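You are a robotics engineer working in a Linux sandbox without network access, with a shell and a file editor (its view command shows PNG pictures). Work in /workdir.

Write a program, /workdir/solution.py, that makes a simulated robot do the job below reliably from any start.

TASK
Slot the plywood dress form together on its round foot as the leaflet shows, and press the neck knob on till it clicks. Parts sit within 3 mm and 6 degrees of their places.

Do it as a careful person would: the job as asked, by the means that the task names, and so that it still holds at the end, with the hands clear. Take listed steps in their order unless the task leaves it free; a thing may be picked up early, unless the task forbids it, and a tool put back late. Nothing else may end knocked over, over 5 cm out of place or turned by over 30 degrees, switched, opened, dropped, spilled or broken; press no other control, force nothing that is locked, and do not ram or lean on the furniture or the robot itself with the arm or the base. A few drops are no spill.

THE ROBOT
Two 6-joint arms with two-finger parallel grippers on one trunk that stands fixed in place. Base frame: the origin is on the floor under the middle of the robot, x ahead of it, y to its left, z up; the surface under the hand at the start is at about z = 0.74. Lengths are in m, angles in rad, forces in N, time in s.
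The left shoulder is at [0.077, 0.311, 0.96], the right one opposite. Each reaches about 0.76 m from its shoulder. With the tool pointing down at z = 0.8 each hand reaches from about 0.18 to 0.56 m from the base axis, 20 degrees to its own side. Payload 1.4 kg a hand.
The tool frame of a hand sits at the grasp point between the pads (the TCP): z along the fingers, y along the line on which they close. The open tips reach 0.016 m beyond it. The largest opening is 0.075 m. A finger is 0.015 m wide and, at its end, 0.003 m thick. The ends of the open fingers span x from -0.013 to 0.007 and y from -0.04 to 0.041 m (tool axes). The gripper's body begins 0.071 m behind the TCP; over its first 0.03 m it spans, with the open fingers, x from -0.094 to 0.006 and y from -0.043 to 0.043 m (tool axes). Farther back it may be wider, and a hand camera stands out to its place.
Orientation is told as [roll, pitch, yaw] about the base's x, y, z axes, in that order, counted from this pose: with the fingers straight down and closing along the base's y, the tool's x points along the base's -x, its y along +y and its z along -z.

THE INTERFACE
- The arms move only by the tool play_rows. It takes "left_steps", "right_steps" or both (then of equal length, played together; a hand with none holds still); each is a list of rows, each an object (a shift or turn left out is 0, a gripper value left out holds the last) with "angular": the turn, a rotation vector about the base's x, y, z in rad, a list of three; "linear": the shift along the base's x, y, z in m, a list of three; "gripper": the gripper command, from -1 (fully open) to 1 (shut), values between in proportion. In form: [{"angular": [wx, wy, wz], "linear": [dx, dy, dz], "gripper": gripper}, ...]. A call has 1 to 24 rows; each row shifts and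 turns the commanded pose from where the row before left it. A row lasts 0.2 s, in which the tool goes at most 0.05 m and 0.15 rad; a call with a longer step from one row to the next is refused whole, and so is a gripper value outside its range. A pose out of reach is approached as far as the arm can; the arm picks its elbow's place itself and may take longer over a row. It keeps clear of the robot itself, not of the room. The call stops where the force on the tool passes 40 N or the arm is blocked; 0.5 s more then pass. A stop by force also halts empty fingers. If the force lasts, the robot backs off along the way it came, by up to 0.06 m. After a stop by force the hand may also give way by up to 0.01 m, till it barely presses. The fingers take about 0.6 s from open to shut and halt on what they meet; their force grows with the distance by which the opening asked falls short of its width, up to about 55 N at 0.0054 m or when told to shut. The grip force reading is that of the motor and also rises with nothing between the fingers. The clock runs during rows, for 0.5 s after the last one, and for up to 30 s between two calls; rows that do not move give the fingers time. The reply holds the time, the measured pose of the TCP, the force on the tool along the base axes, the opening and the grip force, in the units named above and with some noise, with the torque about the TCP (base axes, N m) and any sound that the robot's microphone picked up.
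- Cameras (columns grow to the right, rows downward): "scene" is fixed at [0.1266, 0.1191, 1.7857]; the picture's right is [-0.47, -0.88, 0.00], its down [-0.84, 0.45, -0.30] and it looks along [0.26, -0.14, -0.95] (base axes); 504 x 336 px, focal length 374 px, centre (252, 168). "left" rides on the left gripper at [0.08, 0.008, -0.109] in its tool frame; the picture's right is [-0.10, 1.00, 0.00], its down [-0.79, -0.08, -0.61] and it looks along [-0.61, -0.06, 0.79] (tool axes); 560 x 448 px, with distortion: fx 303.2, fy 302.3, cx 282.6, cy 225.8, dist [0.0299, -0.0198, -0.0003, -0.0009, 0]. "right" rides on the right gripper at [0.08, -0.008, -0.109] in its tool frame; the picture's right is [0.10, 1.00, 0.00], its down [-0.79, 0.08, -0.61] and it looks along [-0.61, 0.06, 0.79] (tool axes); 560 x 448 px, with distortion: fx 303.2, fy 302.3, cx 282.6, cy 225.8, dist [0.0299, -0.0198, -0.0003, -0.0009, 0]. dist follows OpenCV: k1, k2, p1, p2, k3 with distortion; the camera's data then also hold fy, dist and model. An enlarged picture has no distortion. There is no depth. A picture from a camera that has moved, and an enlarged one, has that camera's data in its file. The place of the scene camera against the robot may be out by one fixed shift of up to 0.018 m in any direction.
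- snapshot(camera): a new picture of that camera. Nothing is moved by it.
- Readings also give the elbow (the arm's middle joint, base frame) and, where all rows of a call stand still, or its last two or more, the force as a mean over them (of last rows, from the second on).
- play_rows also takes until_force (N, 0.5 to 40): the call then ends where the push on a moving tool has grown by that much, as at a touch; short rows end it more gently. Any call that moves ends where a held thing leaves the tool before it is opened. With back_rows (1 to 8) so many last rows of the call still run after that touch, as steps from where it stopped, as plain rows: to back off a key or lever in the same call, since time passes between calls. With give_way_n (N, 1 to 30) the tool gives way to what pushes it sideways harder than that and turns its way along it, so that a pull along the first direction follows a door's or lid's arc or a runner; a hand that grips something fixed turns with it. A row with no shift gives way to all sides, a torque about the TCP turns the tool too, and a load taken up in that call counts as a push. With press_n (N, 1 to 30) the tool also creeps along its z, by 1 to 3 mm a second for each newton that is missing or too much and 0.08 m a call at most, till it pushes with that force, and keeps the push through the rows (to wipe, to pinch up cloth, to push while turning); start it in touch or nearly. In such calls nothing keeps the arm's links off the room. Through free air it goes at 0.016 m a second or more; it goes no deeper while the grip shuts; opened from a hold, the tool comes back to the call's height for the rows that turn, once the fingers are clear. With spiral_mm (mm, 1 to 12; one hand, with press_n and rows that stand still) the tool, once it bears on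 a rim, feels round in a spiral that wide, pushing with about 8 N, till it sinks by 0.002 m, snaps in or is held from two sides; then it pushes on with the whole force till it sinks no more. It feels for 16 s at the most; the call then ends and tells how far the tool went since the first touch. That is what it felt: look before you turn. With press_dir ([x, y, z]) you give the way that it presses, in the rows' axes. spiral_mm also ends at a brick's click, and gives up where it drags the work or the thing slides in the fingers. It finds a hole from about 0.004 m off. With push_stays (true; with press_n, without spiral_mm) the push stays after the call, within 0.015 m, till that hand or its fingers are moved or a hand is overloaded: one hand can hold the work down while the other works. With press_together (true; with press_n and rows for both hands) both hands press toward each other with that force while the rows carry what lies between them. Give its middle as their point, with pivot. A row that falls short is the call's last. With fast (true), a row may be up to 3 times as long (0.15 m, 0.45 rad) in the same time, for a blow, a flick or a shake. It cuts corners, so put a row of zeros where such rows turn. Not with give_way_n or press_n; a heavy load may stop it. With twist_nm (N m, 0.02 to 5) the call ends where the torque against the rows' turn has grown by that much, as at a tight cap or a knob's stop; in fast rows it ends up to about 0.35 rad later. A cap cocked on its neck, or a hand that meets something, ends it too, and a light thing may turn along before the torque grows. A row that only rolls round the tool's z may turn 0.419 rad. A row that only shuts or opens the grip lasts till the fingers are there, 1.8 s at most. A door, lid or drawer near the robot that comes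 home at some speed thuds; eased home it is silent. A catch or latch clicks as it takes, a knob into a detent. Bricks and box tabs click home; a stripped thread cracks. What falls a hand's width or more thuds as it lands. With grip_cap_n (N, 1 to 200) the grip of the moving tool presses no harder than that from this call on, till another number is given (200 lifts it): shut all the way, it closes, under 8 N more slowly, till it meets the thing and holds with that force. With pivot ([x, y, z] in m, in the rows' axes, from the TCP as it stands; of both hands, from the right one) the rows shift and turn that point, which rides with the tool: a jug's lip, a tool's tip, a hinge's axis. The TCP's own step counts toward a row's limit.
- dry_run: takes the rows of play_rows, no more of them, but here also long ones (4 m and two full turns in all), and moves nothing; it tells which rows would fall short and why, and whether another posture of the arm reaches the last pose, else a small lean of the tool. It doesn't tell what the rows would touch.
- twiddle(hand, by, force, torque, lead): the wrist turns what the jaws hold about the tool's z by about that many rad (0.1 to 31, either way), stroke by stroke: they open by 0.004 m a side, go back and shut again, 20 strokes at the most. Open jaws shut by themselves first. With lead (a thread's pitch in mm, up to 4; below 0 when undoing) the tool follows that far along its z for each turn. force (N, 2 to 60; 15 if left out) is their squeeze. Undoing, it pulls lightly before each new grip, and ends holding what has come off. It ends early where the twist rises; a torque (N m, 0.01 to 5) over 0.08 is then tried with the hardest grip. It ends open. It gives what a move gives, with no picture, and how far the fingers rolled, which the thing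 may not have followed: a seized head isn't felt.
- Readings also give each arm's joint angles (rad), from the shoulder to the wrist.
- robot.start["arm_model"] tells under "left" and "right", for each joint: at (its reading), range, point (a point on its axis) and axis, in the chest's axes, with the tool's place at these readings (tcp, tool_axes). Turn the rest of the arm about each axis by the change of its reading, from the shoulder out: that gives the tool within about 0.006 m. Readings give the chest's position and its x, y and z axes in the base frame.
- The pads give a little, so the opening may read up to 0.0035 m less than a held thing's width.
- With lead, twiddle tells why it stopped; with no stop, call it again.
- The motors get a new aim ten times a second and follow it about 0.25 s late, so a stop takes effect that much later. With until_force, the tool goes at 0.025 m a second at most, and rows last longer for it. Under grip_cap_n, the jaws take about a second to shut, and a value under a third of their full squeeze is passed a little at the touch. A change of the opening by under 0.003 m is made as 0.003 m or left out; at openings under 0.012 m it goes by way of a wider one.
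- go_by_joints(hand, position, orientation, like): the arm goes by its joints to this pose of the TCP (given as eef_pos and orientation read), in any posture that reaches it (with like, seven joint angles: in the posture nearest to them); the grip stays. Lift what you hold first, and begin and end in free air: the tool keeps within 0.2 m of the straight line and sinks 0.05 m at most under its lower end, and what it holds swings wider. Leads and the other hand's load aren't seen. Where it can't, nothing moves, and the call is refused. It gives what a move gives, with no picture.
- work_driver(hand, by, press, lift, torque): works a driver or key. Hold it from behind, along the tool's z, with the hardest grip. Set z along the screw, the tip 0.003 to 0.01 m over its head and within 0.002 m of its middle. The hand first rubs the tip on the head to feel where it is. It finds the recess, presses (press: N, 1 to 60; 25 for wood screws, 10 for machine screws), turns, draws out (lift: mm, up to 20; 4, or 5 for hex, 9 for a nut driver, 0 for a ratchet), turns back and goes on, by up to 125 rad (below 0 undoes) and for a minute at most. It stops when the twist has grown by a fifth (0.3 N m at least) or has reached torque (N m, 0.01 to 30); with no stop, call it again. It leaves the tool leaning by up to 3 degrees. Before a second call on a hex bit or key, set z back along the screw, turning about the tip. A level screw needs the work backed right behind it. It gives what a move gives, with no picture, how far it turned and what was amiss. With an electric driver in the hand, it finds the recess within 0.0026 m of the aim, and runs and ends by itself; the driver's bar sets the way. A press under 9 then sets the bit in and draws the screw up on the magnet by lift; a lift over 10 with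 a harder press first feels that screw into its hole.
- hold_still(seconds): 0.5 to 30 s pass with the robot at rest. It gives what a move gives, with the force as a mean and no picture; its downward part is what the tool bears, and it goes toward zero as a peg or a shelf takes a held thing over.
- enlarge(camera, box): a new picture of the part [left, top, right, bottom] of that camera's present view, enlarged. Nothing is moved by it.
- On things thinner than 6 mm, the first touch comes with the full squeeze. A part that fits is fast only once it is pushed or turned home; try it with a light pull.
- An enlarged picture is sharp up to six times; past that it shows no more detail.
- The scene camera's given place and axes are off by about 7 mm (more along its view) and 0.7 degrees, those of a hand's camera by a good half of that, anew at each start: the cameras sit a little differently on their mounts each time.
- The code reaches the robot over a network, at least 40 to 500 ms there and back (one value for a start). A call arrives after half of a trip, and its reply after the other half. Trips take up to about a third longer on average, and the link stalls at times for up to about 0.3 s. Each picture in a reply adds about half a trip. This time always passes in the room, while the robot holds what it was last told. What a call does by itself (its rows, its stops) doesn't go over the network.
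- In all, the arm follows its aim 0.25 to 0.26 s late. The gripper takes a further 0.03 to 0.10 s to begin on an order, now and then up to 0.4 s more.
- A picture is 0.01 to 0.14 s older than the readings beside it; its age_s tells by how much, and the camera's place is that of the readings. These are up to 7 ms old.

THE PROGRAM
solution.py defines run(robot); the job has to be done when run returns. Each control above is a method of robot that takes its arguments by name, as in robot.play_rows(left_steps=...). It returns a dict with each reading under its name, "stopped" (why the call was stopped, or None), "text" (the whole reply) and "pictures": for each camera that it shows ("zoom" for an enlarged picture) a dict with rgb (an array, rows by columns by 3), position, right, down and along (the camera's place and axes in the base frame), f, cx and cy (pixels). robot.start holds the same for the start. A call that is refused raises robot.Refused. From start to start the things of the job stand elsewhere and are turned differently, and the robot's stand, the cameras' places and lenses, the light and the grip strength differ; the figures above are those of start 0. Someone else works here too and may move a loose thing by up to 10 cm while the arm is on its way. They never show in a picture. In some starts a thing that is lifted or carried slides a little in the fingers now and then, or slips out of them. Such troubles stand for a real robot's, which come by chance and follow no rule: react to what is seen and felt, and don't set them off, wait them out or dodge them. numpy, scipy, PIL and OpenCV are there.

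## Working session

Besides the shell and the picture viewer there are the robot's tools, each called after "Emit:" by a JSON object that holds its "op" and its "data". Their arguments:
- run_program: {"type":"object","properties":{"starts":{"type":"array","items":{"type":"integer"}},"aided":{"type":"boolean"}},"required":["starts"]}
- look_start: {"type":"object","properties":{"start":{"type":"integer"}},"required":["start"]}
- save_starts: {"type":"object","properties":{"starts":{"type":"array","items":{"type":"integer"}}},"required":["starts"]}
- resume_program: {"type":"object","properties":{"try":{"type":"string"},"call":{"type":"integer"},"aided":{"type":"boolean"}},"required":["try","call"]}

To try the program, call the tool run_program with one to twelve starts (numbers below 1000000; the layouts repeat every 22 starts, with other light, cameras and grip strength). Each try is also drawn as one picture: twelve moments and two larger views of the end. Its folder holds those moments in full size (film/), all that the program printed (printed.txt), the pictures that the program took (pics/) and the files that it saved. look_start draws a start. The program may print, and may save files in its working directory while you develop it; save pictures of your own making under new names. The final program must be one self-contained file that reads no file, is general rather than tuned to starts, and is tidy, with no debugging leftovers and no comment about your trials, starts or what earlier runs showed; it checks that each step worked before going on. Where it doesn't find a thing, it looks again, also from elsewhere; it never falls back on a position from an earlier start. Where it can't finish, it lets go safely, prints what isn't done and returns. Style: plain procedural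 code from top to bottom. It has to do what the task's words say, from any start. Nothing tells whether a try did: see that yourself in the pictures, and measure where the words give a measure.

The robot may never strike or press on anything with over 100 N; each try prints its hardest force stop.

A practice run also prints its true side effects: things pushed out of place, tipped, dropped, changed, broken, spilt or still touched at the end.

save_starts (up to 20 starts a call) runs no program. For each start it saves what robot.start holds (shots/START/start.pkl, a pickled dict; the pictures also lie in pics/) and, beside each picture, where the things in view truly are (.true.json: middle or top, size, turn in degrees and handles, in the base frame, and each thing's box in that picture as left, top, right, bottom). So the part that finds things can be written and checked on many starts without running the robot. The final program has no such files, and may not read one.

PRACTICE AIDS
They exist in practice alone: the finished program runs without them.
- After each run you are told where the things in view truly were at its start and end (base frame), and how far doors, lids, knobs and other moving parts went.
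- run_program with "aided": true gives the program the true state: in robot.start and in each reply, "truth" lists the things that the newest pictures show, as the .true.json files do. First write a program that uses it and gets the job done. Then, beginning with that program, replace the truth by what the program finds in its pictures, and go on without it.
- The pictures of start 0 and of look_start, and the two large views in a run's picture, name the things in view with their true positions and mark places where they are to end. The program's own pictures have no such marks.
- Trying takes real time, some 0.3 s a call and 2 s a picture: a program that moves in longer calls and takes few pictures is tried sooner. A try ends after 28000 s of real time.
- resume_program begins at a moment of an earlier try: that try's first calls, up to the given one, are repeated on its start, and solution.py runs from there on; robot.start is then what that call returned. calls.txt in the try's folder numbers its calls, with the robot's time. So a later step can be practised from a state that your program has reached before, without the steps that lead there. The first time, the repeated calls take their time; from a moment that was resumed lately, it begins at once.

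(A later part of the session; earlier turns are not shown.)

```bash
cd /workdir; head -c 1500 runs/051_start91010/calls.txt; echo; wc -l runs/051_start91010/calls.txt; ls runs/051_start91010/pics | head -20; cat dev/hooks.py
```

```text
1 0.6 s dry_run
2 5.9 s play_rows
3 7.3 s play_rows
4 7.3 s dry_run
5 9.7 s play_rows
6 9.8 s dry_run
7 15.1 s play_rows
8 16.9 s play_rows
9 16.9 s enlarge
10 20.2 s enlarge
11 22.2 s enlarge
12 24.1 s enlarge
13 25.1 s dry_run
14 28.6 s play_rows
15 28.7 s enlarge
16 31.0 s enlarge
17 31.8 s enlarge
18 32.8 s enlarge
19 33.1 s dry_run
20 36.9 s play_rows
21 37.0 s dry_run
22 41.7 s play_rows
23 41.8 s enlarge
24 43.2 s enlarge
25 44.2 s enlarge
26 45.2 s dry_run
27 48.7 s play_rows
28 48.8 s enlarge
29 49.4 s dry_run
30 52.6 s play_rows
31 52.7 s dry_run
32 58.0 s play_rows
33 60.8 s play_rows
34 60.8 s enlarge
35 62.2 s dry_run
36 66.7 s play_rows
37 66.8 s enlarge
38 67.9 s dry_run
39 71.8 s play_rows
40 71.9 s dry_run
41 77.3 s play_rows
42 77.3 s enlarge
43 78.1 s dry_run
44 83.4 s play_rows
45 88.0 s play_rows
46 88.1 s dry_run
47 93.0 s play_rows
48 93.1 s enlarge
49 95.3 s play_rows
50 95.3 s enlarge
51 97.0 s play_rows
52 97.0 s enlarge
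53 98.4 s play_rows
54 98.4 s enlarge
55 100.4 s play_rows
56 102.1 s play_rows
57 103.6 s play_rows
58 105.4 s play_rows
59 105.4 s enlarge
60 105.9 s dry_run
61 111.2 s play_rows
62 112.8 s play_rows
63 112.9 s dry_run
64 118.3 s play_rows
65 120.2 s play_rows
66 120.2 s enlarge
67 120.5 s enlarge
68 122.4 s play_rows
69 124.1 s play_rows
70 125.9 s play_rows
71 127.4 s play_rows
72 127.5 s enlarge
73 127.8 s enlarge
74 129.8 s play_rows
75 131.6 s play_rows
76 133.3 s play_rows
77 135.1 s play_rows
78 136.8 s play_rows
79 138.6 s 
3341 runs/051_start91010/calls.txt
000_left.json
000_left.png
000_right.json
000_right.png
000_scene.json
000_scene.png
011_zoom.json
011_zoom.png
012_zoom.json
012_zoom.png
014_zoom.json
014_zoom.png
015_zoom.json
015_zoom.png
019_zoom.json
019_zoom.png
020_zoom.json
020_zoom.png
021_zoom.json
021_zoom.png


# ================= dev hooks =================
import pickle as _pk, time as _time, copy as _copy, os as _os, traceback as _tb
np.set_printoptions(precision=2, suppress=True, linewidth=200)
_S = dict(n=0, view=None, im=None, t0=_time.time(), truth=None, calls=0)
_LOG = []; _print = print; _F = open('log.txt', 'w')
def print(*a, **k):
    _print(*a, **k, file=_F, flush=True)
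    if a and isinstance(a[0], str) and a[0].startswith(('SETBACK', 'DONE', 'SETDOWN', 'KNOB', 'Traceback', 'SAY', 'not ', 'setback', 'done')): _print(f"[v{_S['n']} c{_S['calls']}]", ' '.join(map(str, a))[-420:])
_TRUE = {'weighted round foot': 'foot', 'short skirt panel': 'short skirt', 'tall skirt panel': 'tall skirt', 'wide bodice panel': 'wide bodice', 'narrow bodice panel': 'narrow bodice', 'large hoop': 'large hoop', 'middle hoop': 'middle hoop', 'small hoop': 'small hoop', 'neck knob': 'knob'}
def _state(world):
    return _copy.deepcopy({k: ({a: b for a, b in v.items() if a not in ('pictures', 'truth', 'arm_model')} if k == 'reply' else v) for k, v in world.items() if k != 'robot'})
def _flush():
    if _S['im'] is not None:
        im = _S['im'][::-1, ::-1] if _S['view']['camera'] != 'scene' else _S['im']
        im = np.ascontiguousarray(im[:, :, ::-1]); cv2.putText(im, str(_S['n']), (3, 22), 0, 0.8, (0, 0, 255), 2)
        cv2.imwrite(f"v{_S['n']:03d}.jpg", im, [cv2.IMWRITE_JPEG_QUALITY, 90])
_make_view, _take_view, _measure, _observe, _find_in, _play = make_view, take_view, measure, observe, find_in, play
def make_view(picture, camera, white):
    _S['pic'] = picture
    return _make_view(picture, camera, white)
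def take_view(world, source, points):
    view = _take_view(world, source, points); _flush()
    _S['n'] += 1; _S['calls'] += 1; _S['view'] = view; _S['im'] = view['rgb'].copy()
    _pk.dump((dict(_state(world), truth=_S['truth']), _S['pic'], source), open(f"w{_S['n']:03d}.pkl", 'wb'))
    print(f"-- view {_S['n']} {source} f={view['f']:.0f} call {_S['calls']} t={_time.time() - _S['t0']:.0f}")
    return view
def measure(view, name, T, covariance, racked, others):
    m = _measure(view, name, T, covariance, racked, others); _S['m'] = m; _S.setdefault('ms', []).append((round(float(m['support']), 2), round(float(m['colour']), 2), round(float(m['share']), 2)))
    return m
def _draw(world, view, name, T, colour):
    if _S['im'] is None: return
    E = visible(view, name, T, name in world['racked'], screens(world, view['camera'], name))[0]
    for u, v in project(view, apply(T, E[:, :3])): cv2.circle(_S['im'], (int(u * 16), int(v * 16)), 6, colour, -1, cv2.LINE_AA, 4)
_take_in = take_in
def take_in(world, camera, name, match):
    _S['m'] = match; return _take_in(world, camera, name, match)
def observe(world, view, name, doubts=(0.7, 3)):
    _S['ms'] = []; T0 = relative(world, view['camera'], name)[0]; ok = _observe(world, view, name, doubts); m = _S['m']
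    if 'pose' in m:
        e = to_twist(inverse(T0) @ m['pose']); _draw(world, view, name, m['pose'], (0, 0, 255) if ok else (255, 0, 0))
        print(f"   {'saw ' if ok else 'MISS'} {name} n{len(_S['ms'])} sup {m['support']:.2f} col {m['colour']:.2f} share {m['share']:.2f} off", np.degrees(e[:3]), e[3:] * 1000)
    return ok
def find_in(world, view, name, *a):
    _S['ms'] = []; t = _time.time(); ok = _find_in(world, view, name, *a)
    if ok: _draw(world, view, name, relative(world, view['camera'], name)[0], (0, 255, 0))
    if ok or _S['ms']: print(f"   {'FOUND' if ok else 'no'} {name}", _S['ms'], f'{_time.time() - t:.1f}s', *([middle(world, name) * 1000, round(np.degrees(np.arccos(where(world, name)[2, 2])))] if ok else []))
    return ok
_arms_meet = arms_meet
def arms_meet(world, hand, way, sweep):
    r = _arms_meet(world, hand, way, sweep); _S['calls'] += 1
    if 'short' in _S['dry']: print('   DRY', hand, r, _S['dry'][:300].replace('\n', ' | '))
    return r
def play(world, hand, rows, **options):
    r = _play(world, hand, rows, **options); _S['calls'] += (len(rows) + 23) // 24
    s = sum(np.array(x.get('linear', [0, 0, 0.])) for x in rows) * 1000
    print(f"   play {hand} {len(rows)} rows", s, rows[-1].get('gripper', ''), 'at', np.array(r[hand + '_eef_pos']) * 1000, 'F', r[hand + '_contact_force'], 'open', r[hand + '_opening'], f'lag {lag(world, hand):.0f}', r['stopped'] or '', r.get('heard') or '', [l for l in r['text'].split('\n') if 'reach' in l or 'left the' in l] or '')
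    if (r['stopped'] or 'out of reach' in r['text']) and 'held thing' not in str(r['stopped']): print('SAY', r['stopped'], [l[:90] for l in r['text'].split('\n') if 'reach' in l])
    return r
def _report(world):
    for t in world['robot'].start.get('truth', []):
        n = _TRUE.get(t['name'])
        if n in things(world): print('  start truth', n, (middle(world, n) - t['centre']) * 1000, t['tilt'])
    for h in HANDS: print(h, 'joints', np.degrees(world['x'][SLOTS[h + ' joints']]), 'cam', world['x'][SLOTS[h + ' camera']][3:] * 1000, 'base', np.degrees(world['x'][SLOTS[h + ' base']][:3]), world['x'][SLOTS[h + ' base']][3:] * 1000)
_new_world, _run = new_world, run
class _Proxy:
    def __init__(self, robot): self._r = robot
    def __getattr__(self, k):
        f = getattr(self._r, k)
        if k == 'dry_run':
            def d(**kw):
                r = f(**kw); _S['dry'] = r['text']; return r
            return d
        if k not in ('enlarge', 'snapshot'): return f
        def g(**kw):
            r = f(**kw); _S['truth'] = {_TRUE.get(t['name']): t for t in r.get('truth', [])}; return r
        return g
_watch = watch
def watch(world, hand, name):
    ok = _watch(world, hand, name); t = _S['truth']; base = SEATS[name][0]
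    print('LOWER', name, ok, 'h %.1f aside %.2f angle %.2f' % misfit(world, name)[1:], f'lag {lag(world, hand):.1f}')
    if t and name in t and base in t:
        d = np.array(t[name]['centre']) - t[base]['centre']; R = where(world, name)[:3, :3]
        print('   TRUE-ERR (part axes)', (middle(world, name) - middle(world, base) - d) @ R * 1000, 'true rel', d @ R * 1000, 'tilts', t[name]['tilt'], t[base]['tilt'])
    return ok
_pick, _let_go, _turn_form, _lower0 = pick, let_go, turn_form, lower
def pick(world, hand, name, tool, width):
    G = inverse(where(world, name)) @ tool
    print('PLAN', name, hand, 'width', width, 'grip pitch', round(np.degrees(np.arccos(np.clip(-G[2, 2], -1, 1)))), 'heading', round(heading_of(tool[:3, 1]) - 90), 'tool tilt', round(np.degrees(np.arccos(-tool[2, 2]))), 'part tilt', round(np.degrees(np.arccos(np.clip(where(world, name)[2, 2], -1, 1)))))
    return _pick(world, hand, name, tool, width)
_best_push = best_push
def best_push(world, name):
    r = _best_push(world, name); print('SAY PUSH', name, middle(world, name), r[0], r[2]); return r
def let_go(world, hand, name, parent, lift):
    if not parent: print('SETDOWN', name, middle(world, name), round(askew(name, where(world, name)[:3, :3])))
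    return _let_go(world, hand, name, parent, lift)
def turn_form(world):
    a = world['turned']; _turn_form(world)
    if a != world['turned']: print('SAY turned', world['turned'])
def _resume(robot, run, n=None):
    world = _pk.load(open(f'/workdir/runs/{run}/' + (f'w{n:03d}.pkl' if n else 'wend.pkl'), 'rb'))
    world = world[0] if n else world
    world['robot'] = _Proxy(robot); _S['world'] = world; _S['n'] = 500
    world.setdefault('stands', {}); world.setdefault('misses', []); world.setdefault('width', 0); world.setdefault('goes', 0)
    if 'lens' not in world:
        world['lens'] = {s: dict(f=374. if s == 'scene' else 303.2, centre=np.array((252., 168) if s == 'scene' else (282.6, 225.8)), size=np.array((504, 336) if s == 'scene' else (560, 448)), white=world['white'][s]) for s in world['white']}
    return world
def new_world(robot):
    _S['world'] = _new_world(_Proxy(robot)); return _S['world']
def run(robot):
    try: (_test if '_test' in globals() else _run)(robot)
    except Exception: print(_tb.format_exc())
    finally: _flush(); _pk.dump(_state(_S['world']), open('wend.pkl', 'wb')); _print('views', _S['n'], 'calls', _S['calls'], 'real', round(_time.time() - _S['t0']), 'sim', _S['world']['reply']['time_s'])
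```

```bash
cd /workdir; cat dev/src/e_vision.py
```

```text
# ---------------------------------------------------------------- vision

RAIL = 0.013
TONES = np.array([(1 / 3, 1.5, 0), (1 / 3, -1.5, 1.2), (1 / 3, 0, -1.2)], np.float32)


def sample(image, pixels):
    pixels = pixels.astype(np.float32)
    return cv2.remap(image, pixels[..., 0], pixels[..., 1], cv2.INTER_LINEAR)


def white_of(picture):
    """The hue that white has in a camera, from the brightest unclipped pixels of a wide picture."""
    rgb = picture['rgb'].reshape(-1, 3)
    levels = np.log(rgb[rgb.max(1) < 252] + 4.0)
    hues = -np.diff(levels[levels.sum(1) > np.percentile(levels.sum(1), 88)], axis=1)
    return np.clip(np.median(hues, axis=0), (-0.08, 0), (0.1, 0.17))


def make_view(picture, camera, white):
    """A picture without distortion, with its hues, its gradients and the distances from its edges."""
    rgb, f = picture['rgb'], picture['f']
    if 'dist' in picture:
        lens = np.array([[f, 0, picture['cx']], [0, picture['fy'], picture['cy']], [0, 0, 1]])
        maps = cv2.initUndistortRectifyMap(lens, picture['dist'], None, lens * [1, f / lens[1, 1], 1],
                                           rgb.shape[1::-1], cv2.CV_32F)
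        rgb = cv2.remap(rgb, *maps, cv2.INTER_CUBIC, borderMode=cv2.BORDER_REPLICATE)
    levels = np.log(cv2.GaussianBlur(rgb.astype(np.float32), (0, 0), 1.2) + 4)
    hues = -np.diff(levels, axis=2) - white * np.clip((255 - rgb.max(2, keepdims=True)) / 10, 0, 1)
    smooth = cv2.GaussianBlur(rgb.astype(np.float32), (0, 0), 0.9)
    brightest = cv2.GaussianBlur(cv2.dilate(smooth, np.ones((9, 9))), (0, 0), 2) + 15
    gx, gy = (cv2.Sobel(smooth, cv2.CV_32F, *order, scale=1 / 7) / brightest @ TONES for order in ((1, 0), (0, 1)))
    xx, xy, yy = (gx * gx).sum(2), (gx * gy).sum(2), (gy * gy).sum(2)
    angle, strength = 0.5 * np.arctan2(2 * xy, xx - yy), np.sqrt(xx + yy)
    grid, across = np.dstack(np.indices(angle.shape)[::-1]), np.dstack([np.cos(angle), np.sin(angle)])
    ahead, behind = sample(strength, grid + across), sample(strength, grid - across)
    ridge = (strength > 0.02) & (strength >= ahead) & (strength > behind)
    lines = [ridge & (np.abs(wrapped(np.degrees(angle) - 15 * k, 180)) < 17) for k in range(12)]
    distances = [cv2.distanceTransform((~line).astype(np.uint8), cv2.DIST_L2, 3) for line in lines]
    return dict(camera=camera, rgb=rgb, f=f, centre=np.array([picture['cx'], picture['cy']]) - 0.5, gx=gx, gy=gy,
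                size=np.array(rgb.shape[1::-1]), hues=hues, light=levels.mean(2), distances=np.minimum(distances, 99))


def likeness(view, colour):
    """For each pixel, from 0 to 1, how well it has that colour."""
    if colour not in view:
        off = (((view['hues'] - HUES[colour][:2]) / HUES[colour][2:]) ** 2).sum(2)
        darkest = np.percentile(view['light'], 95) - 0.9 if colour == 'white' else 3.0
        view[colour] = (np.clip(4 * (view['light'] - darkest), 0, 1) / (1 + off ** 3)).astype(np.float32)
    return view[colour]


def project(view, points):
    return points[..., :2] / np.maximum(points[..., 2:], 0.01) * view['f'] + view['centre']


def in_picture(view, points, border=4):
    pixels = project(view, points)
    return (points[..., 2] > 0.03) & (pixels > border).all(-1) & (pixels < view['size'] - 1 - border).all(-1)


def look_up(image, pixels, *layer):
    pixels = np.clip(np.round(pixels).astype(int), 0, (image.shape[-1] - 1, image.shape[-2] - 1))
    return image[(*layer, pixels[..., 1], pixels[..., 0])]


def edge_normals(T, edges, shifts=0):
    """The unit normals of edge samples in the picture, and the nearest of the twelve directions."""
    points, tangents = apply(T, edges[:, :3]) + shifts, edges[:, 3:6] @ T[:3, :3].T
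    along = tangents[:, :2] * points[..., 2:] - points[..., :2] * tangents[:, 2:]
    normals = unit(along[..., ::-1] * [-1, 1])
    return normals, np.round(heading_of(normals.T).T / 15).astype(int) % 12


def nearness(view, points, directions, blur):
    """For rows of edge points, from 0 to 1, how near they lie to edges of the picture that run their way."""
    near = 1 / (1 + (look_up(view['distances'], project(view, points), directions) / blur) ** 2)
    return np.where(in_picture(view, points, 0), near, 0.15).mean(-1)


def behind_slab(solid, points, eye, margin):
    points = points @ solid['axes']
    rays = eye @ solid['axes'] - points + 1e-9
    a, b = (solid['low'] - margin - points) / rays, (solid['high'] + margin - points) / rays
    enter, leave = np.maximum(np.minimum(a, b).max(1), 0), np.minimum(np.maximum(a, b).min(1), 1)
    hidden = enter < leave
    t = enter[hidden, None] + (leave - enter)[hidden, None] * np.linspace(0, 1, 14)
    passed = points[hidden, None] + t[..., None] * rays[hidden, None]
    hidden[hidden] = (outline_distance(solid, passed) < margin - 0.2 * MM).any(1)
    return hidden


def behind_hull(planes, points, eye, margin):
    slopes = (eye - points) @ planes[:, :3].T + 1e-9
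    t = (margin - points @ planes[:, :3].T - planes[:, 3]) / slopes
    return np.where(slopes < 0, t, 0).max(1) < np.where(slopes > 0, t, 1).min(1)


def screens(world, camera, name):
    """All that may hide a thing from a camera: a test, its shape, and the camera's pose in its frame."""
    eye = where(world, camera)
    found = [(behind_slab, solid, inverse(where(world, other)) @ eye) for other in things(world)
             if other != name and other not in BOARDS for solid in SHAPES[other]['solids']]
    return found + [(behind_hull, hull, inverse(where(world, hand)) @ eye) for hand in HANDS
                    for hull in gripper_hulls(world['reply'][hand + '_opening'])]


def in_sight(view, points, others):
    """Which of these points in the camera's frame lie in the picture and behind none of the screens."""
    shown = in_picture(view, points)
    for test, shape, eye in others:
        shown[shown] = ~test(shape, apply(eye, points[shown]), eye[:3, 3], 0.7 * MM)
    return shown


def facing(name, T, racked):
    """The edge and skin samples of a thing that look toward the camera."""
    edges, skin, eye = SHAPES[name]['edges'], SHAPES[name]['skin'], inverse(T)[:3, 3]
    rays = unit(eye - edges[:, :3])
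    one, other = (rays * edges[:, 6:9]).sum(1) > 0, (rays * edges[:, 9:12]).sum(1) > 0
    edges = edges[((one != other) | one & (edges[:, 12] > 0)) & (np.abs((rays * edges[:, 3:6]).sum(1)) < 0.97)]
    skin = skin[(unit(eye - skin[:, :3]) * skin[:, 3:]).sum(1) > 0.25]
    lowest = RAIL if racked else -1
    return edges[edges[:, 2] > lowest], skin[skin[:, 2] > lowest]


def visible(view, name, T, racked, others):
    """The edge and skin samples that a view shows of a thing at this pose, and their share of the edges."""
    edges, skin = facing(name, T, racked)
    points = np.r_[edges[:, :3] + 0.4 * MM * (edges[:, 6:9] + edges[:, 9:12]), skin[:, :3] + 0.4 * MM * skin[:, 3:]]
    shown = np.ones(len(points), bool)
    for solid in SHAPES[name]['solids']:
        shown &= ~behind_slab(solid, points, inverse(T)[:3, 3], 0)
    whole = shown[:len(edges)].sum()
    shown[shown] = in_sight(view, apply(T, points[shown]), others)
    return edges[shown[:len(edges)]], skin[shown[len(edges):]], shown[:len(edges)].sum() / max(whole, 1)


def thinned(rows, count):
    return rows[np.linspace(0, len(rows) - 1, min(len(rows), count)).astype(int)]


def best_twist(view, edges, T, covariance):
    """Draw poses from the covariance and breed the one whose edges lie best on those of the picture."""
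    edges = thinned(edges, 150)
    directions, root = edge_normals(T, edges)[1], np.linalg.cholesky(covariance + 1e-12 * np.eye(6))

    def placed(draws):
        twists = draws @ root.T
        axes = T[:3, :3] @ Rotation.from_rotvec(twists[:, :3]).as_matrix()
        return (edges[:, :3] @ axes.transpose(0, 2, 1) + apply(T, twists[:, 3:])[:, None]).astype(np.float32)

    def scores(draws, blur):
        return nearness(view, placed(draws), directions, blur) - 0.004 * (draws ** 2).sum(1)

    motion = 20 * (project(view, placed(0.05 * np.eye(6))) - project(view, placed(np.zeros((1, 6))))).reshape(6, -1)
    power, modes = np.linalg.eigh(motion @ motion.T / len(edges))
    pixels = np.sqrt(np.maximum(power, 1e-9))
    blur = max(1.5, pixels.max() / 7)
    draws = RANDOM.normal(size=(2000, 6)) @ (modes * np.minimum(1.2, pixels / blur / 2)).T
    draws[0] = 0
    draws = draws[np.r_[0, np.argsort(-scores(draws, blur))[:19]]]
    while True:
        for _ in range(2):
            steps = RANDOM.normal(size=(len(draws), 30, 6)) @ (modes * np.minimum(0.5, 0.5 * blur / pixels)).T
            steps[:, 0] = 0
            brood = draws[:, None] + steps
            marks = scores(brood.reshape(-1, 6), blur).reshape(len(draws), -1)
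            draws, marks = brood[np.arange(len(draws)), marks.argmax(1)], marks.max(1)
        if blur <= 1.5:
            return root @ draws[marks.argmax()]
        draws, blur = draws[np.argsort(-marks)[:max(6, len(draws) * 2 // 3)]], max(1.5, 0.6 * blur)


def edge_offsets(view, pixels, normals, blur):
    """How far along its normal the picture's edge lies from each sample, and how sure that is."""
    steps = np.arange(-int(2.5 * blur) - 2, int(2.5 * blur) + 3)
    places = pixels[:, None] + normals[:, None] * steps[:, None]
    gx, gy = sample(view['gx'], places), sample(view['gy'], places)
    nx, ny = normals[:, 0, None, None], normals[:, 1, None, None]
    across, along = np.linalg.norm(gx * nx + gy * ny, axis=2), np.linalg.norm(gy * nx - gx * ny, axis=2)
    before, peak, after = across[:, :-2], across[:, 1:-1], across[:, 2:]
    clean = np.maximum(peak - 1.5 * along[:, 1:-1] - 0.006, 0) * (peak > before) * (peak >= after)
    offsets = steps[1:-1] + np.clip(0.5 * (before - after) / np.minimum(before - 2 * peak + after, -1e-9), -1, 1)
    weights = clean / (clean + 0.025) * np.exp(-0.5 * (offsets / blur) ** 2)
    total = weights.sum(1)
    return (weights * offsets).sum(1) / (total + 1e-9), total / (total + 0.15)


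def fit_edges(view, edges, T, twist, covariance):
    """Settle the edges on the picture's: the pose, its covariance and the share of edges borne out."""
    prior = np.linalg.inv(covariance + 1e-12 * np.eye(6))
    finest = max(0.8, 0.22 * MM * view['f'] / apply(T, edges[:, :3].mean(0))[2])
    for blur in finest * np.array([2.5, 2, 1.5, 1.2, 1, 1, 1]):
        seen = T @ from_twist(twist)
        points, normals = apply(seen, edges[:, :3]), edge_normals(seen, edges)[0]
        slopes = np.c_[normals, -(normals * points[:, :2]).sum(1) / points[:, 2]] * view['f'] / points[:, 2:]
        slopes = slopes @ seen[:3, :3]
        H = np.c_[np.cross(edges[:, :3], slopes), slopes]
        offsets, sure = edge_offsets(view, project(view, points), normals, blur)
        weighed = H.T * sure / (1.5 * finest) ** 2
        twist = twist + np.linalg.solve(weighed @ H + prior, weighed @ offsets - prior @ twist)
    centre = edges[:, :3].mean(0)
    depth = np.r_[0, 0, 0, inverse(seen)[:3, 3] - centre] * 0.2 * MM / np.linalg.norm(edges[:, :3].std(0))
    bias = np.outer(depth, depth) + about(np.eye(4), centre, (0.2, 0.2, 0.2, 0.1, 0.1, 0.1))
    return T @ from_twist(twist), np.linalg.inv(weighed @ H + prior / 25) + bias, np.mean(sure > 0.5)


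def measure(view, name, T, covariance, racked, others):
    """Match a thing in a view near this pose: how much of it shows, and how well its edges and colour are borne out."""
    edges = visible(view, name, T, racked, others)[0]
    if len(edges) < 25:
        return dict(support=0, colour=0, share=0)
    twist = best_twist(view, edges, T, covariance)
    edges, skin, share = visible(view, name, T @ from_twist(twist), racked, others)
    if len(edges) < 25:
        return dict(support=0, colour=0, share=0)
    seen, noise, support = fit_edges(view, edges, T, twist, covariance)
    hues = look_up(likeness(view, SHAPES[name]['colour']), project(view, apply(seen, skin[:, :3])))
    colour = (hues.sum() + 3) / (len(hues) + 3)
    noise = noise + variances((0.4, 0.4, 0.3, 1.5, 1.5, 1.5)) * (name in BOARDS)
    return dict(pose=seen, noise=noise, share=share, skin=len(skin), colour=colour,
                support=support / (0.87 if name in HOOPS else 1))


def take_in(world, camera, name, match):
    """Take in a match unless it is too surprising; only a plain one may show that the thing has stirred."""
    Q, (T, D) = unrest(world, name), relative(world, camera, name)
    for hand in set(HANDS) & {world['parent'][camera]} - {world['parent'][name]}:
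        Q[SLOTS[hand], SLOTS[hand]] += variances(WOBBLE) / 2
    surprise = to_twist(inverse(T) @ match['pose'])
    held = world['parent'][name] in HANDS
    plain = match['share'] > 0.4 and match['support'] > 0.7 and (held or match['colour'] > 0.2)
    for stir in (0.07, 0.3, 1, 3, 10)[:5 if plain else 2]:
        P = world['P'] + stir ** 2 * Q
        if surprise @ np.linalg.solve(D @ P @ D.T + match['noise'], surprise) < 16:
            world['P'] = P
            absorb(world, camera, name, match['pose'], match['noise'])
            return True
    return False


def elsewhere(view, name, one, other):
    """Whether two matches show a thing at different places in the picture."""
    a, b = (project(view, apply(match['pose'], SHAPES[name]['edges'][:, :3])) for match in (one, other))
    return np.linalg.norm(a - b, axis=1).mean() > 4


def observe(world, view, name, doubts=(0.7, 3)):
    """Measure a known thing in a view, searching ever wider, and take it in; true if it was seen."""
    camera, Q, matches = view['camera'], unrest(world, name), []
    (T, D), others = relative(world, camera, name), screens(world, camera, name)
    for doubt in doubts:
        match = measure(view, name, T, D @ (world['P'] + doubt ** 2 * Q) @ D.T, name in world['racked'], others)
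        if match['support'] > 0.62 and all(elsewhere(view, name, match, nearer) for nearer in matches):
            matches.append(match)
        if match['support'] > 0.84 or not match['share']:
            break
    return any(take_in(world, camera, name, match) for match in sorted(matches, key=lambda match: -match['support']))


def calibrate_camera(world, hand, picture):
    """Find where the camera sits on its hand from the outline of the open fingers."""
    view, edges = make_view(picture, hand + ' camera', 0), finger_edges(WIDEST)
    T, D = relative(world, view['camera'], hand)
    covariance = D @ world['P'] @ D.T
    seen, noise, support = fit_edges(view, edges, T, best_twist(view, edges, T, 2 * covariance), covariance)
    if support > 0.6:
        absorb(world, view['camera'], hand, seen, noise)
    return support > 0.6


def star(spot, radius):
    return spot + radius * np.r_[np.eye(3), -np.eye(3)]


def take_view(world, source, points):
    """A picture from the scene camera or a hand's, enlarged so that these points fill it."""
    lens, camera = world['lens'][source], source + ' camera' * (source in HANDS)
    size = lens['size']
    pixels = np.clip(project(lens, apply(inverse(where(world, camera)), points)), 0, size)
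    span = size * np.clip((np.ptp(pixels, axis=0) / size).max(), 1 / 4.5, 1)
    corner = np.clip((pixels.min(0) + pixels.max(0) - span) / 2, 0, size - span)
    if span[0] > 0.9 * size[0]:
        picture = world['robot'].snapshot(camera=source)['pictures'][source]
    else:
        box = np.r_[corner, corner + span].tolist()
        picture = world['robot'].enlarge(camera=source, box=box)['pictures']['zoom']
    return make_view(picture, camera, lens['white'])


def look(world, hand, names, also=(), above=0):
    """Take one picture of what these things show above a height; returns those seen in it."""
    points = np.concatenate([apply(where(world, name), thinned(SHAPES[name]['edges'], 40)[:, :3]) for name in names])
    points[:, 2] = np.maximum(points[:, 2], above)
    D = relative(world, hand + ' camera', names[0])[1]
    border = 0.009 + 2.5 * np.sqrt(np.trace((D @ world['P'] @ D.T)[3:, 3:]) / 3)
    view = take_view(world, hand, np.concatenate([star(point, border) for point in points]))
    seen = {name for name in names if observe(world, view, name, (0.7, 3, 9))}
    return seen | {name for name in also if name in things(world) and name not in names and observe(world, view, name)}
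```

```bash
cd /workdir; cat dev/src/i_handling.py
```

```text
# ---------------------------------------------------------------- handling

def tool_for(world, hand, name, T):
    """The tool's pose that brings the part it holds to this pose."""
    return T @ inverse(relative(world, hand, name)[0])


def approach(world, hand, name, tool, width):
    """Come down on a part under the hand's own camera, till it is between the open fingers."""
    G = inverse(where(world, name)) @ tool
    set_fingers(world, hand, open_for(width))
    travel(world, hand, shifted(tool, Z * 0.04))
    for height in (0.02, 0):
        for _ in range(3):
            if name not in look(world, hand, [name], things(world) if height else ()):
                raise Setback(f'the {name} is not where it was')
            goal = shifted(nearest_variant(name, where(world, name), tool @ inverse(G)) @ G, Z * height)
            if np.linalg.norm((goal - where(world, hand))[:2, 3]) < 0.004:
                break
            settle(world, hand, shifted(goal, Z * 0.02), 1.5)
        nudge(world, hand, goal)
    if name not in HOOPS and look(world, hand, [name]):
        goal = nearest_variant(name, where(world, name), tool @ inverse(G)) @ G
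    settle(world, hand, goal, 1)


def has_fallen(world, name):
    return name in PANELS and name not in world['racked'] and name not in world['seated']


def take(world, hand, name, tool, width):
    """Shut the fingers on a part.

    Only their corners meet a fallen panel: they bear lightly on what it lies on, and shut gently so that it stays.
    """
    world['misses'].append((hand, name, tool))
    approach(world, hand, name, tool, width)
    if lies_flat(name, where(world, name)):
        move(world, hand, [{'linear': [0, 0, -0.0025]}] * 2)
    world['width'], world['goes'], gently = width, 0, has_fallen(world, name)
    opening = (shut_gently(world, hand) if gently else set_fingers(world, hand, 0)) / MM
    if not max(1, min(width - 5, width * (0.55 if gently else 1))) < opening < width + 3:
        set_fingers(world, hand, open_for(width))
        raise Setback(f'the fingers did not close on the {name} as they should')
    if gently:
        loosen(world, name, (2, 2, 3, 7, 7, 2))
        look(world, hand, [name])
    world['misses'].pop()


def lift_clear(world, hand, name, least):
    """Raise a held part by so much, or till it hovers if it is on the form."""
    _, height, aside, _ = misfit(world, name)
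    rise(world, hand, max(least, (hover_of(name) - height * MM) * (aside < 30)))


def pick(world, hand, name, tool, width):
    """Take a part, lift it clear and see how it sits in the fingers."""
    take(world, hand, name, tool, width)
    attach(world, name, hand)
    world['P'] += 1.5 ** 2 * unrest(world, name)
    world['racked'].discard(name)
    lift_clear(world, hand, name, 0.04)
    look(world, hand, [name])


def watch(world, hand, name):
    """Look at a part and the form beneath it with the other hand's camera and with the holder's."""
    above = min(where(world, name)[2, 3], seat_of(world, name)[2, 3] + SEATS[name][3][0] * MM) - 0.06
    sights = [look(world, each, [name, SEATS[name][0]], form(world), above) for each in (other_hand(hand), hand)]
    return any(name in seen and len(seen) > 1 for seen in sights)


def misfit(world, name):
    """A part's seat, its height above it and its distance from the seat's axis in mm, and the angle between them."""
    T = where(world, name)
    seat = nearest_variant(name, seat_of(world, name), T)
    offset = (inverse(seat) @ T)[:3, 3] / MM
    return seat, offset[2], np.hypot(*offset[:2]), apart(seat, T)[1]


def bring(world, hand, name, seat):
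    """Carry a part to hover over its seat, and bring the other hand's camera to watch."""
    top = hover_of(name)
    travel(world, hand, tool_for(world, hand, name, shifted(seat, Z * top)))
    heading = heading_of(where(world, hand)[:3, 1]) - 90
    elevation = (25, 40, 15)[round(10 * whim(world)) % 3]
    face_spot(world, other_hand(hand), seat[:3, 3] + Z * (top / 2 + 0.02), 0.27, elevation,
              [heading + 60 * HANDS[hand], heading + 120 * HANDS[hand]], top)


def lower(world, hand, name):
    """Lower a part into its seat stop by stop; push on where it rubs, draw back and line it up anew where it jams."""
    stops, level, goes, jams = SEATS[name][3], 0, 0, 0
    for _ in range(40):
        if not watch(world, hand, name):
            raise Setback(f'the {name} cannot be seen over the form')
        seat, height, aside, angle = misfit(world, name)
        arrived = not level or height < stops[level] + 2.5
        if arrived and level == len(stops) - 1:
            return
        goes += arrived
        lined_up = (level or goes > 1) and aside < 0.8 and angle < 0.8 or goes > (1 if level else 4)
        if arrived and lined_up:
            level, goes = level + 1, 0
        goal = tool_for(world, hand, name, seat @ pose(place=Z * (stops[level] - (level == len(stops) - 1)) * MM))
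        if arrived and not lined_up:
            if lag(world, hand) > 8:
                slacken(world, hand)
            settle(world, hand, goal, 1 if level else 0.6, relative(world, hand, name)[0][:3, 3])
        elif arrived or lag(world, hand) < 12:
            nudge(world, hand, goal, 0.005, 50)
        elif jams < 3:
            level, goes, jams = level - 1, 0, jams + 1
            slacken(world, hand)
            rise(world, hand, max(stops[level] - height, 5) * MM)
        else:
            break
    raise Setback(f'the {name} would not go into its seat')


def let_go(world, hand, name, parent, lift):
    if lag(world, hand) > 5:
        slacken(world, hand)
    attach(world, name, parent)
    set_fingers(world, hand, (world['width'] + (5 if HOLDS[name][0] else 14)) * MM)
    world['P'] += unrest(world, name)
    rise(world, hand, lift)


def ways_to_lay(world, hand, name, spot):
    """For each heading, the flattest pose in which a hand can easily put its part on a spot, and the tool's pose.

    A panel that is held by its faces is let lean, so that it falls flat.
    """
    G, around = relative(world, hand, name)[0], surroundings(world, hand)
    balls, lean = gripper_balls(open_for(world['width'])), turn(X, 25 if world['width'] < 5 else 0)
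    for heading in range(-120, 121, 20):
        turned = [tool_axes(heading, pitch) @ lean @ G[:3, :3] for pitch in range(-45, 50, 3)]
        for axes in sorted((R for R in turned if askew(name, R) < 75), key=lambda R: askew(name, R)):
            T = lying(name, axes, spot)
            tool = off_the_floor(name, T, inverse(G), balls)
            mark = ease(world, hand, around, balls, tool, 0.04)
            if mark > 0.6:
                yield mark, T, tool
                break


def set_down(world, hand, name):
    """Lay a part on a free spot, turned so that a new grip can bring it to its seat."""
    built, options = built_up_to(world, name), []
    seating = ways_to_seat(built, name, seats_for(built, name), PITCHES[1::2])
    for spot in free_spots(world, hand, radius_of(name))[:16:2]:
        for mark, T, tool in ways_to_lay(world, hand, name, spot):
            slant = askew(name, T)
            outlook = prospect(built, name, T, seating) if slant < 16 else 0
            options.append((outlook + mark / 5 - slant / 100 + whim(world) * RANDOM.random(), tool))
        if any(mark > 0.7 + whim(world) for mark, _ in options):
            break
    if not options:
        raise Setback(f'there is no way to lay the {name} down')
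    tool = max(options, key=lambda option: option[0])[1]
    travel(world, hand, shifted(tool, Z * 0.03))
    nudge(world, hand, shifted(tool, -Z * MM), 0.004, 25)
    let_go(world, hand, name, None, 0.06)
    forget(world, name)
    find(world, take_view(world, hand, star(world['last_seen'][name], radius_of(name) + 0.05)), name, 1)


def ways_to_push(world, name, shift):
    """For each hand, poses in which the shut fingertips stand just behind a panel that is to be shifted so."""
    points, tips = apply(where(world, name), SHAPES[name]['edges'][:, :3]), gripper_balls(0)[:, :3]
    in_line = points[np.abs((points - middle(world, name)) @ np.cross(Z, unit(shift))) < 0.008]
    spot = in_line[np.argmin(in_line @ (unit(shift) + Z))] - 0.015 * unit(shift)
    for hand in HANDS:
        for aside, pitch in product((-30, 0, 30), (5, 20, 35)):
            axes = tool_axes(azimuth(hand, spot) + aside, pitch)
            yield hand, pose(axes, spot - axes @ (tips[np.argmin(tips @ axes[2])] * [1, 0, 1]))


def best_push(world, name):
    """The hand, its pose and the shift by which a fallen panel is best pushed to where a grip reaches it."""
    T, balls, options = where(world, name), gripper_balls(0), []
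    outline = np.c_[thinned(SHAPES[name]['edges'], 60)[:, :3], np.zeros(60)]
    around = {hand: surroundings(world, hand, [name]) for hand in HANDS}
    for shift in np.c_[np.r_[circle(0.025, 12), circle(0.05, 18), circle(0.09, 18)], np.zeros(48)]:
        stages, ways = np.linspace(0 * shift, shift, 5), list(ways_to_push(world, name, shift))
        marks = [min(ease(world, hand, around[hand], balls, shifted(tool, 1.2 * stage), 0.04) for stage in stages)
                 for hand, tool in ways]
        hand, tool = ways[np.argmax(marks)]
        room = min(clearance(around[hand], outline, shifted(T, stage + Z * 0.004)) for stage in stages[1:])
        if max(marks) > 0.5 and room > 0:
            options += [(mark - 4 * shift[0] + whim(world) * RANDOM.random(), hand, tool, shift)
                        for mark, _ in ways_to_move(world, name, shifted(T, shift)).values()]
    if not options:
        raise Setback(f'there is no way to take the {name}')
    return max(options, key=lambda option: option[0])[1:]


def push(world, name):
    """Push a fallen panel that no grip reaches to where one does."""
    hand, tool, shift = best_push(world, name)
    start = middle(world, name)
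    travel(world, hand, shifted(tool, Z * 0.04))
    look(world, hand, [name], things(world))
    tool = shifted(tool, middle(world, name) - start)
    set_fingers(world, hand, 0)
    nudge(world, hand, tool)
    settle(world, hand, tool, 1.5)
    nudge(world, hand, shifted(tool, shift + 0.01 * unit(shift)), 0.005, 25)
    slacken(world, hand)
    rise(world, hand, 0.05)
    world['local'][name] = shifted(where(world, name), shift)
    forget(world, name)


def best_turn(world, handle):
    """The least turn of the form after which all further panels can be brought to it: angle, hand and tool's pose."""
    pitches, holding, options = range(20, 71, 10), ways_to_take(world, handle, range(30, 61, 10)), []
    anyhow = {(hand, (50, 0)): (1, None) for hand in HANDS}
    taking = {name: ways_to_take(world, name, pitches) or anyhow
              for name in PANELS if name in things(world) and name not in world['seated']}
    for angle in sorted(range(-48, 49, 4), key=abs):
        swing, worst = swivel(where(world, 'foot')[:3, 3], angle), 1
        for name, ways in taking.items():
            seats, hands = [swing @ T for T in seats_for(world, name)], {hand for hand, _ in ways}
            worst = min(worst, best_way(ways, ways_to_seat(world, name, seats, pitches, hands))[1])
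        turners = [(min(mark, 50 * joints_for(world, hand, shifted(swing @ T, Z * 0.04))[1]), hand, T)
                   for (hand, _), (mark, T) in holding.items()]
        mark, hand, tool = max(turners, key=lambda turner: turner[0], default=(-1, None, None))
        toll = 0.15 + abs(angle) / 300 + 0.25 * (abs(world['turned'] + angle) > 28)
        options.append((min(worst, 3 * mark) - toll if angle else worst, angle, hand, tool))
        if options[-1][0] > 0.55:
            break
    return max(options, key=lambda option: option[0])[1:]


def turn_form(world):
    """Turn the foot by the taller skirt panel in it, if the arms cannot serve it as it stands."""
    handle = world['seated'][:2][-1]
    angle, hand, tool = best_turn(world, handle)
    if not angle:
        return
    take(world, hand, handle, tool, HOLDS[handle][2])
    start, foot = where(world, hand), where(world, 'foot')
    swings = [swivel(foot[:3, 3], part) for part in np.linspace(0, angle, abs(angle) // 2 + 1)]
    play(world, hand, follow([aim_for(world, hand, swing @ start) for swing in swings], 0.01))
    world['local']['foot'], world['turned'] = swings[-1] @ foot, world['turned'] + angle
    loosen(world, 'foot', (0, 0, 2, 2, 2, 0))
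    let_go(world, hand, handle, SEATS[handle][0], 0.04)
    if handle not in look(world, hand, [handle, 'foot'], world['seated']):
        raise Setback('the form is not where it was turned to')
    go_home(world)


def press_knob(world):
    """Grip the knob where it rests on the neck and press it straight down, harder each time, till it clicks."""
    go_home(world)
    ways = ways_to_take(world, 'knob', range(20, 71, 5))
    if not ways:
        raise Setback('there is no grip for pressing the knob')
    hand, grip = max(ways, key=lambda way: ways[way][0] - way[1][0] / 80)
    take(world, hand, 'knob', ways[hand, grip][1], HOLDS['knob'][2])
    for force in (18, 23, 29):
        joints = arm_joints(hand, world['told'][hand])[0]
        aims = [arm_chain(hand, joints + pressing(hand, joints) * part)[2] for part in np.linspace(0, force, 12)]
        heard = str(play(world, hand, follow(aims + aims[::-1], 0.045)).get('heard'))
        if 'snap' in heard or 'click' in heard:
            world['clicked'] = True
            break
    let_go(world, hand, 'knob', SEATS['knob'][0], 0.04)
    if not world['clicked']:
        raise Setback('the knob did not click')
```

```bash
cd /workdir; awk '$2>330 && $2<620' runs/051_start91010/calls.txt | awk '{printf "%s:%s:%s ", $1,$2,substr($4,1,4)}'; echo; cat runs/051_start91010/pics/011_zoom.json; ls runs/051_start91010/film; cat dev/off.py; cat dev/mont.py
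```

```text
240:332.9:play 241:333.9:play 242:334.1:dry_ 243:339.5:play 244:339.5:enla 245:339.9:enla 246:342.0:play 247:342.1:enla 248:342.5:enla 249:343.8:play 250:344.6:play 251:345.4:play 252:345.5:dry_ 253:350.9:play 254:353.6:play 255:353.7:dry_ 256:358.1:play 257:358.1:enla 258:358.9:dry_ 259:364.2:play 260:365.4:play 261:366.6:play 262:366.7:dry_ 263:372.1:play 264:373.8:play 265:373.9:enla 266:374.6:dry_ 267:380.0:play 268:381.7:play 269:381.9:dry_ 270:387.2:play 271:388.4:play 272:388.4:enla 273:390.3:dry_ 274:395.7:play 275:396.9:play 276:397.0:dry_ 277:402.4:play 278:403.9:play 279:404.0:enla 280:405.6:dry_ 281:411.0:play 282:412.5:play 283:412.7:dry_ 284:418.1:play 285:421.2:play 286:421.2:enla 287:422.0:enla 288:422.8:dry_ 289:424.5:play 290:424.6:enla 291:425.3:enla 292:426.2:dry_ 293:429.7:play 294:429.8:enla 295:430.4:enla 296:431.1:dry_ 297:436.4:play 298:439.1:play 299:439.2:dry_ 300:444.4:play 301:444.4:enla 302:445.1:enla 303:445.8:dry_ 304:451.0:play 305:451.2:dry_ 306:455.7:play 307:455.8:enla 308:456.3:enla 309:457.0:dry_ 310:461.3:play 311:461.4:dry_ 312:466.8:play 313:467.6:play 314:467.6:enla 315:468.3:enla 316:468.9:dry_ 317:474.2:play 318:475.2:play 319:475.3:dry_ 320:479.9:play 321:479.9:enla 322:480.5:enla 323:481.0:dry_ 324:485.6:play 325:485.7:dry_ 326:490.7:play 327:490.7:enla 328:491.1:enla 329:491.6:dry_ 330:495.8:play 331:495.9:enla 332:496.4:enla 333:496.8:dry_ 334:499.2:play 335:499.3:dry_ 336:504.5:play 337:504.5:enla 338:504.9:enla 339:505.3:dry_ 340:508.4:play 341:508.5:enla 342:508.8:enla 343:509.2:dry_ 344:513.4:play 345:513.5:dry_ 346:518.5:play 347:518.5:enla 348:518.9:enla 349:519.3:dry_ 350:522.4:play 351:522.5:enla 352:522.8:enla 353:523.3:dry_ 354:528.6:play 355:532.2:play 356:532.2:enla 357:533.2:enla 358:534.2:dry_ 359:537.1:play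 360:537.2:enla 361:538.2:enla 362:539.0:dry_ 363:541.7:play 364:541.8:enla 365:542.8:enla 366:543.8:dry_ 367:549.1:play 368:552.5:play 369:552.7:dry_ 370:558.0:play 371:563.2:play 372:563.3:enla 373:564.0:enla 374:564.9:dry_ 375:570.3:play 376:571.8:play 377:571.9:enla 378:572.5:enla 379:573.4:dry_ 380:578.7:play 381:579.9:play 382:579.9:enla 383:580.5:enla 384:581.1:dry_ 385:586.4:play 386:587.8:play 387:587.8:enla 388:588.6:enla 389:589.1:dry_ 390:593.1:play 391:593.2:dry_ 392:596.6:play 393:596.6:enla 394:597.1:enla 395:597.6:dry_ 396:600.1:play 397:600.2:enla 398:600.6:enla 399:600.9:dry_ 400:602.9:play 401:603.0:dry_ 402:607.1:play 403:607.2:enla 404:607.6:enla 405:608.0:dry_ 406:611.3:play 407:611.4:enla 408:611.7:enla 409:612.3:dry_ 410:616.1:play 411:616.2:dry_ 
{"position": [0.3124, 0.0872, 1.0363], "right": [0.255, 0.9666, 0.0276], "down": [0.5465, -0.1677, 0.8206], "along": [0.7977, -0.1941, -0.571], "f": 474.6, "cx": 264.4, "cy": 350.7, "age_s": 0.087}00_0s.png
01_111s.png
02_220s.png
03_532s.png
04_903s.png
05_1380s.png
06_1890s.png
07_2587s.png
08_3183s.png
09_3921s.png
10_4582s.png
11_5474s.png
# offline helpers
import pickle,sys,time,types,os,glob
sys.path.insert(0,'/workdir/dev'); import core as S
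from core import *
np.set_printoptions(precision=2, suppress=True, linewidth=200)
def load(run,n):
    w,pic,src=pickle.load(open(f'/workdir/runs/{run}/w{n:03d}.pkl','rb'))
    v=make_view(pic,src+' camera'*(src in HANDS),w['lens'][src]['white'] if 'lens' in w else w['white'].get(src,0))
    return w,v
def draw(v,items,scale=2,flip=True,crop=None):
    im=cv2.resize(v['rgb'],None,fx=scale,fy=scale,interpolation=cv2.INTER_CUBIC)
    for pts,col in items:
        for u,vv in (project(v,pts)+0.5)*scale-0.5: cv2.circle(im,(int(u*16),int(vv*16)),12,col,-1,cv2.LINE_AA,4)
    if crop is not None:
        c=(project(v,crop)*scale); a=np.maximum(c.min(0).astype(int)-30,0); b=c.max(0).astype(int)+30
        im=im[a[1]:b[1],a[0]:b[0]]
    return im[::-1,::-1] if flip else im
def save(path,*ims):
    h=max(i.shape[0] for i in ims)
    cv2.imwrite(path,np.hstack([np.pad(i,((0,h-i.shape[0]),(0,0),(0,0))) for i in ims])[:,:,::-1])
def edge_score(v,name,T,racked,others,sel=None):
    """mean closeness of model edges to picture edges after a pose fit"""
    E=visible(v,name,T,racked,others)[0]
    if len(E)<20: return 0,T
    cov=about(np.eye(4),middle_of(name),(2,2,2,3,3,3))
    seen,_,sup=fit_edges(v,E,T,np.zeros(6),cov)
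    P=apply(seen,E[:,:3]); fin=max(0.8,0.22*MM*v['f']/P[:,2].mean())
    off,sure=edge_offsets(v,project(v,P),edge_normals(seen,E)[0],fin)
    return np.mean(sure*np.exp(-0.5*(off/fin/0.7)**2)),seen
def refit(name,make,p,steps,cases,rounds=3):
    p=dict(p)
    def sc(q,upd=False):
        SHAPES[name]=make(**q); r=[edge_score(c[0],name,*c[1:]) for c in cases]
        if upd:
            for c,x in zip(cases,r): c[1]=x[1]
        return np.mean([x[0] for x in r])
    best=sc(p,True); print('start',best)
    for it in range(rounds):
        for k,s in steps.items():
            s=s/2**it
            for d in (s,-s):
                moved=False
                while True:
                    q={**p,k:p[k]+d}; x=sc(q)
                    if x<=best: break
                    p,best,moved=q,x,True
                if moved: break
        best=sc(p,True); print(round(best,3),{k:round(x,2) for k,x in p.items()})
    return p
import sys,glob
from PIL import Image, ImageDraw
def mont(fs,out,cols=3,flip=False,scale=1):
    ims=[Image.open(f).convert('RGB') for f in fs]
    ims=[im.rotate(180) if flip and im.size[0]==560 else im for im in ims]
    if scale!=1: ims=[im.resize((int(im.width*scale),int(im.height*scale)),Image.LANCZOS) for im in ims]
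    w=max(i.width for i in ims); h=max(i.height for i in ims)
    W=Image.new('RGB',(w*min(cols,len(ims)),h*((len(ims)+cols-1)//cols)))
    for i,im in enumerate(ims):
        ImageDraw.Draw(im).text((3,3),fs[i].split('/')[-1],fill=(255,0,0)); W.paste(im,((i%cols)*w,(i//cols)*h))
    W.save(out)
if __name__=='__main__':
    import os
    mont(sys.argv[2:],sys.argv[1],cols=int(os.environ.get('COLS',3)),flip=bool(int(os.environ.get('FLIP',1))),scale=float(os.environ.get('SC',1)))
```

```bash
cd /workdir/runs/051_start91010/pics; ls *.png | awk -F_ '$1>=235 && $1<=400' | tr '\n' ' '; echo; FLIP=1 COLS=6 SC=0.5 python3 /workdir/dev/mont.py /tmp/m1.png $(ls *.png | awk -F_ '$1>=250 && $1<=380' | sort -n | head -36)
```

```text
235_zoom.png 238_zoom.png 239_zoom.png 242_zoom.png 243_zoom.png 245_zoom.png 246_zoom.png 248_zoom.png 249_zoom.png 253_zoom.png 254_zoom.png 267_zoom.png 269_zoom.png 273_zoom.png 280_zoom.png 281_zoom.png 283_zoom.png 284_zoom.png 294_zoom.png 302_zoom.png 310_zoom.png 318_zoom.png 325_zoom.png 326_zoom.png 330_zoom.png 331_zoom.png 334_zoom.png 335_zoom.png 341_zoom.png 342_zoom.png 348_zoom.png 349_zoom.png 355_zoom.png 356_zoom.png 363_zoom.png 364_zoom.png 369_zoom.png 370_zoom.png 373_zoom.png 374_zoom.png 380_zoom.png 381_zoom.png 384_zoom.png 385_zoom.png 390_zoom.png 391_zoom.png 394_zoom.png 395_zoom.png 400_zoom.png 
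```

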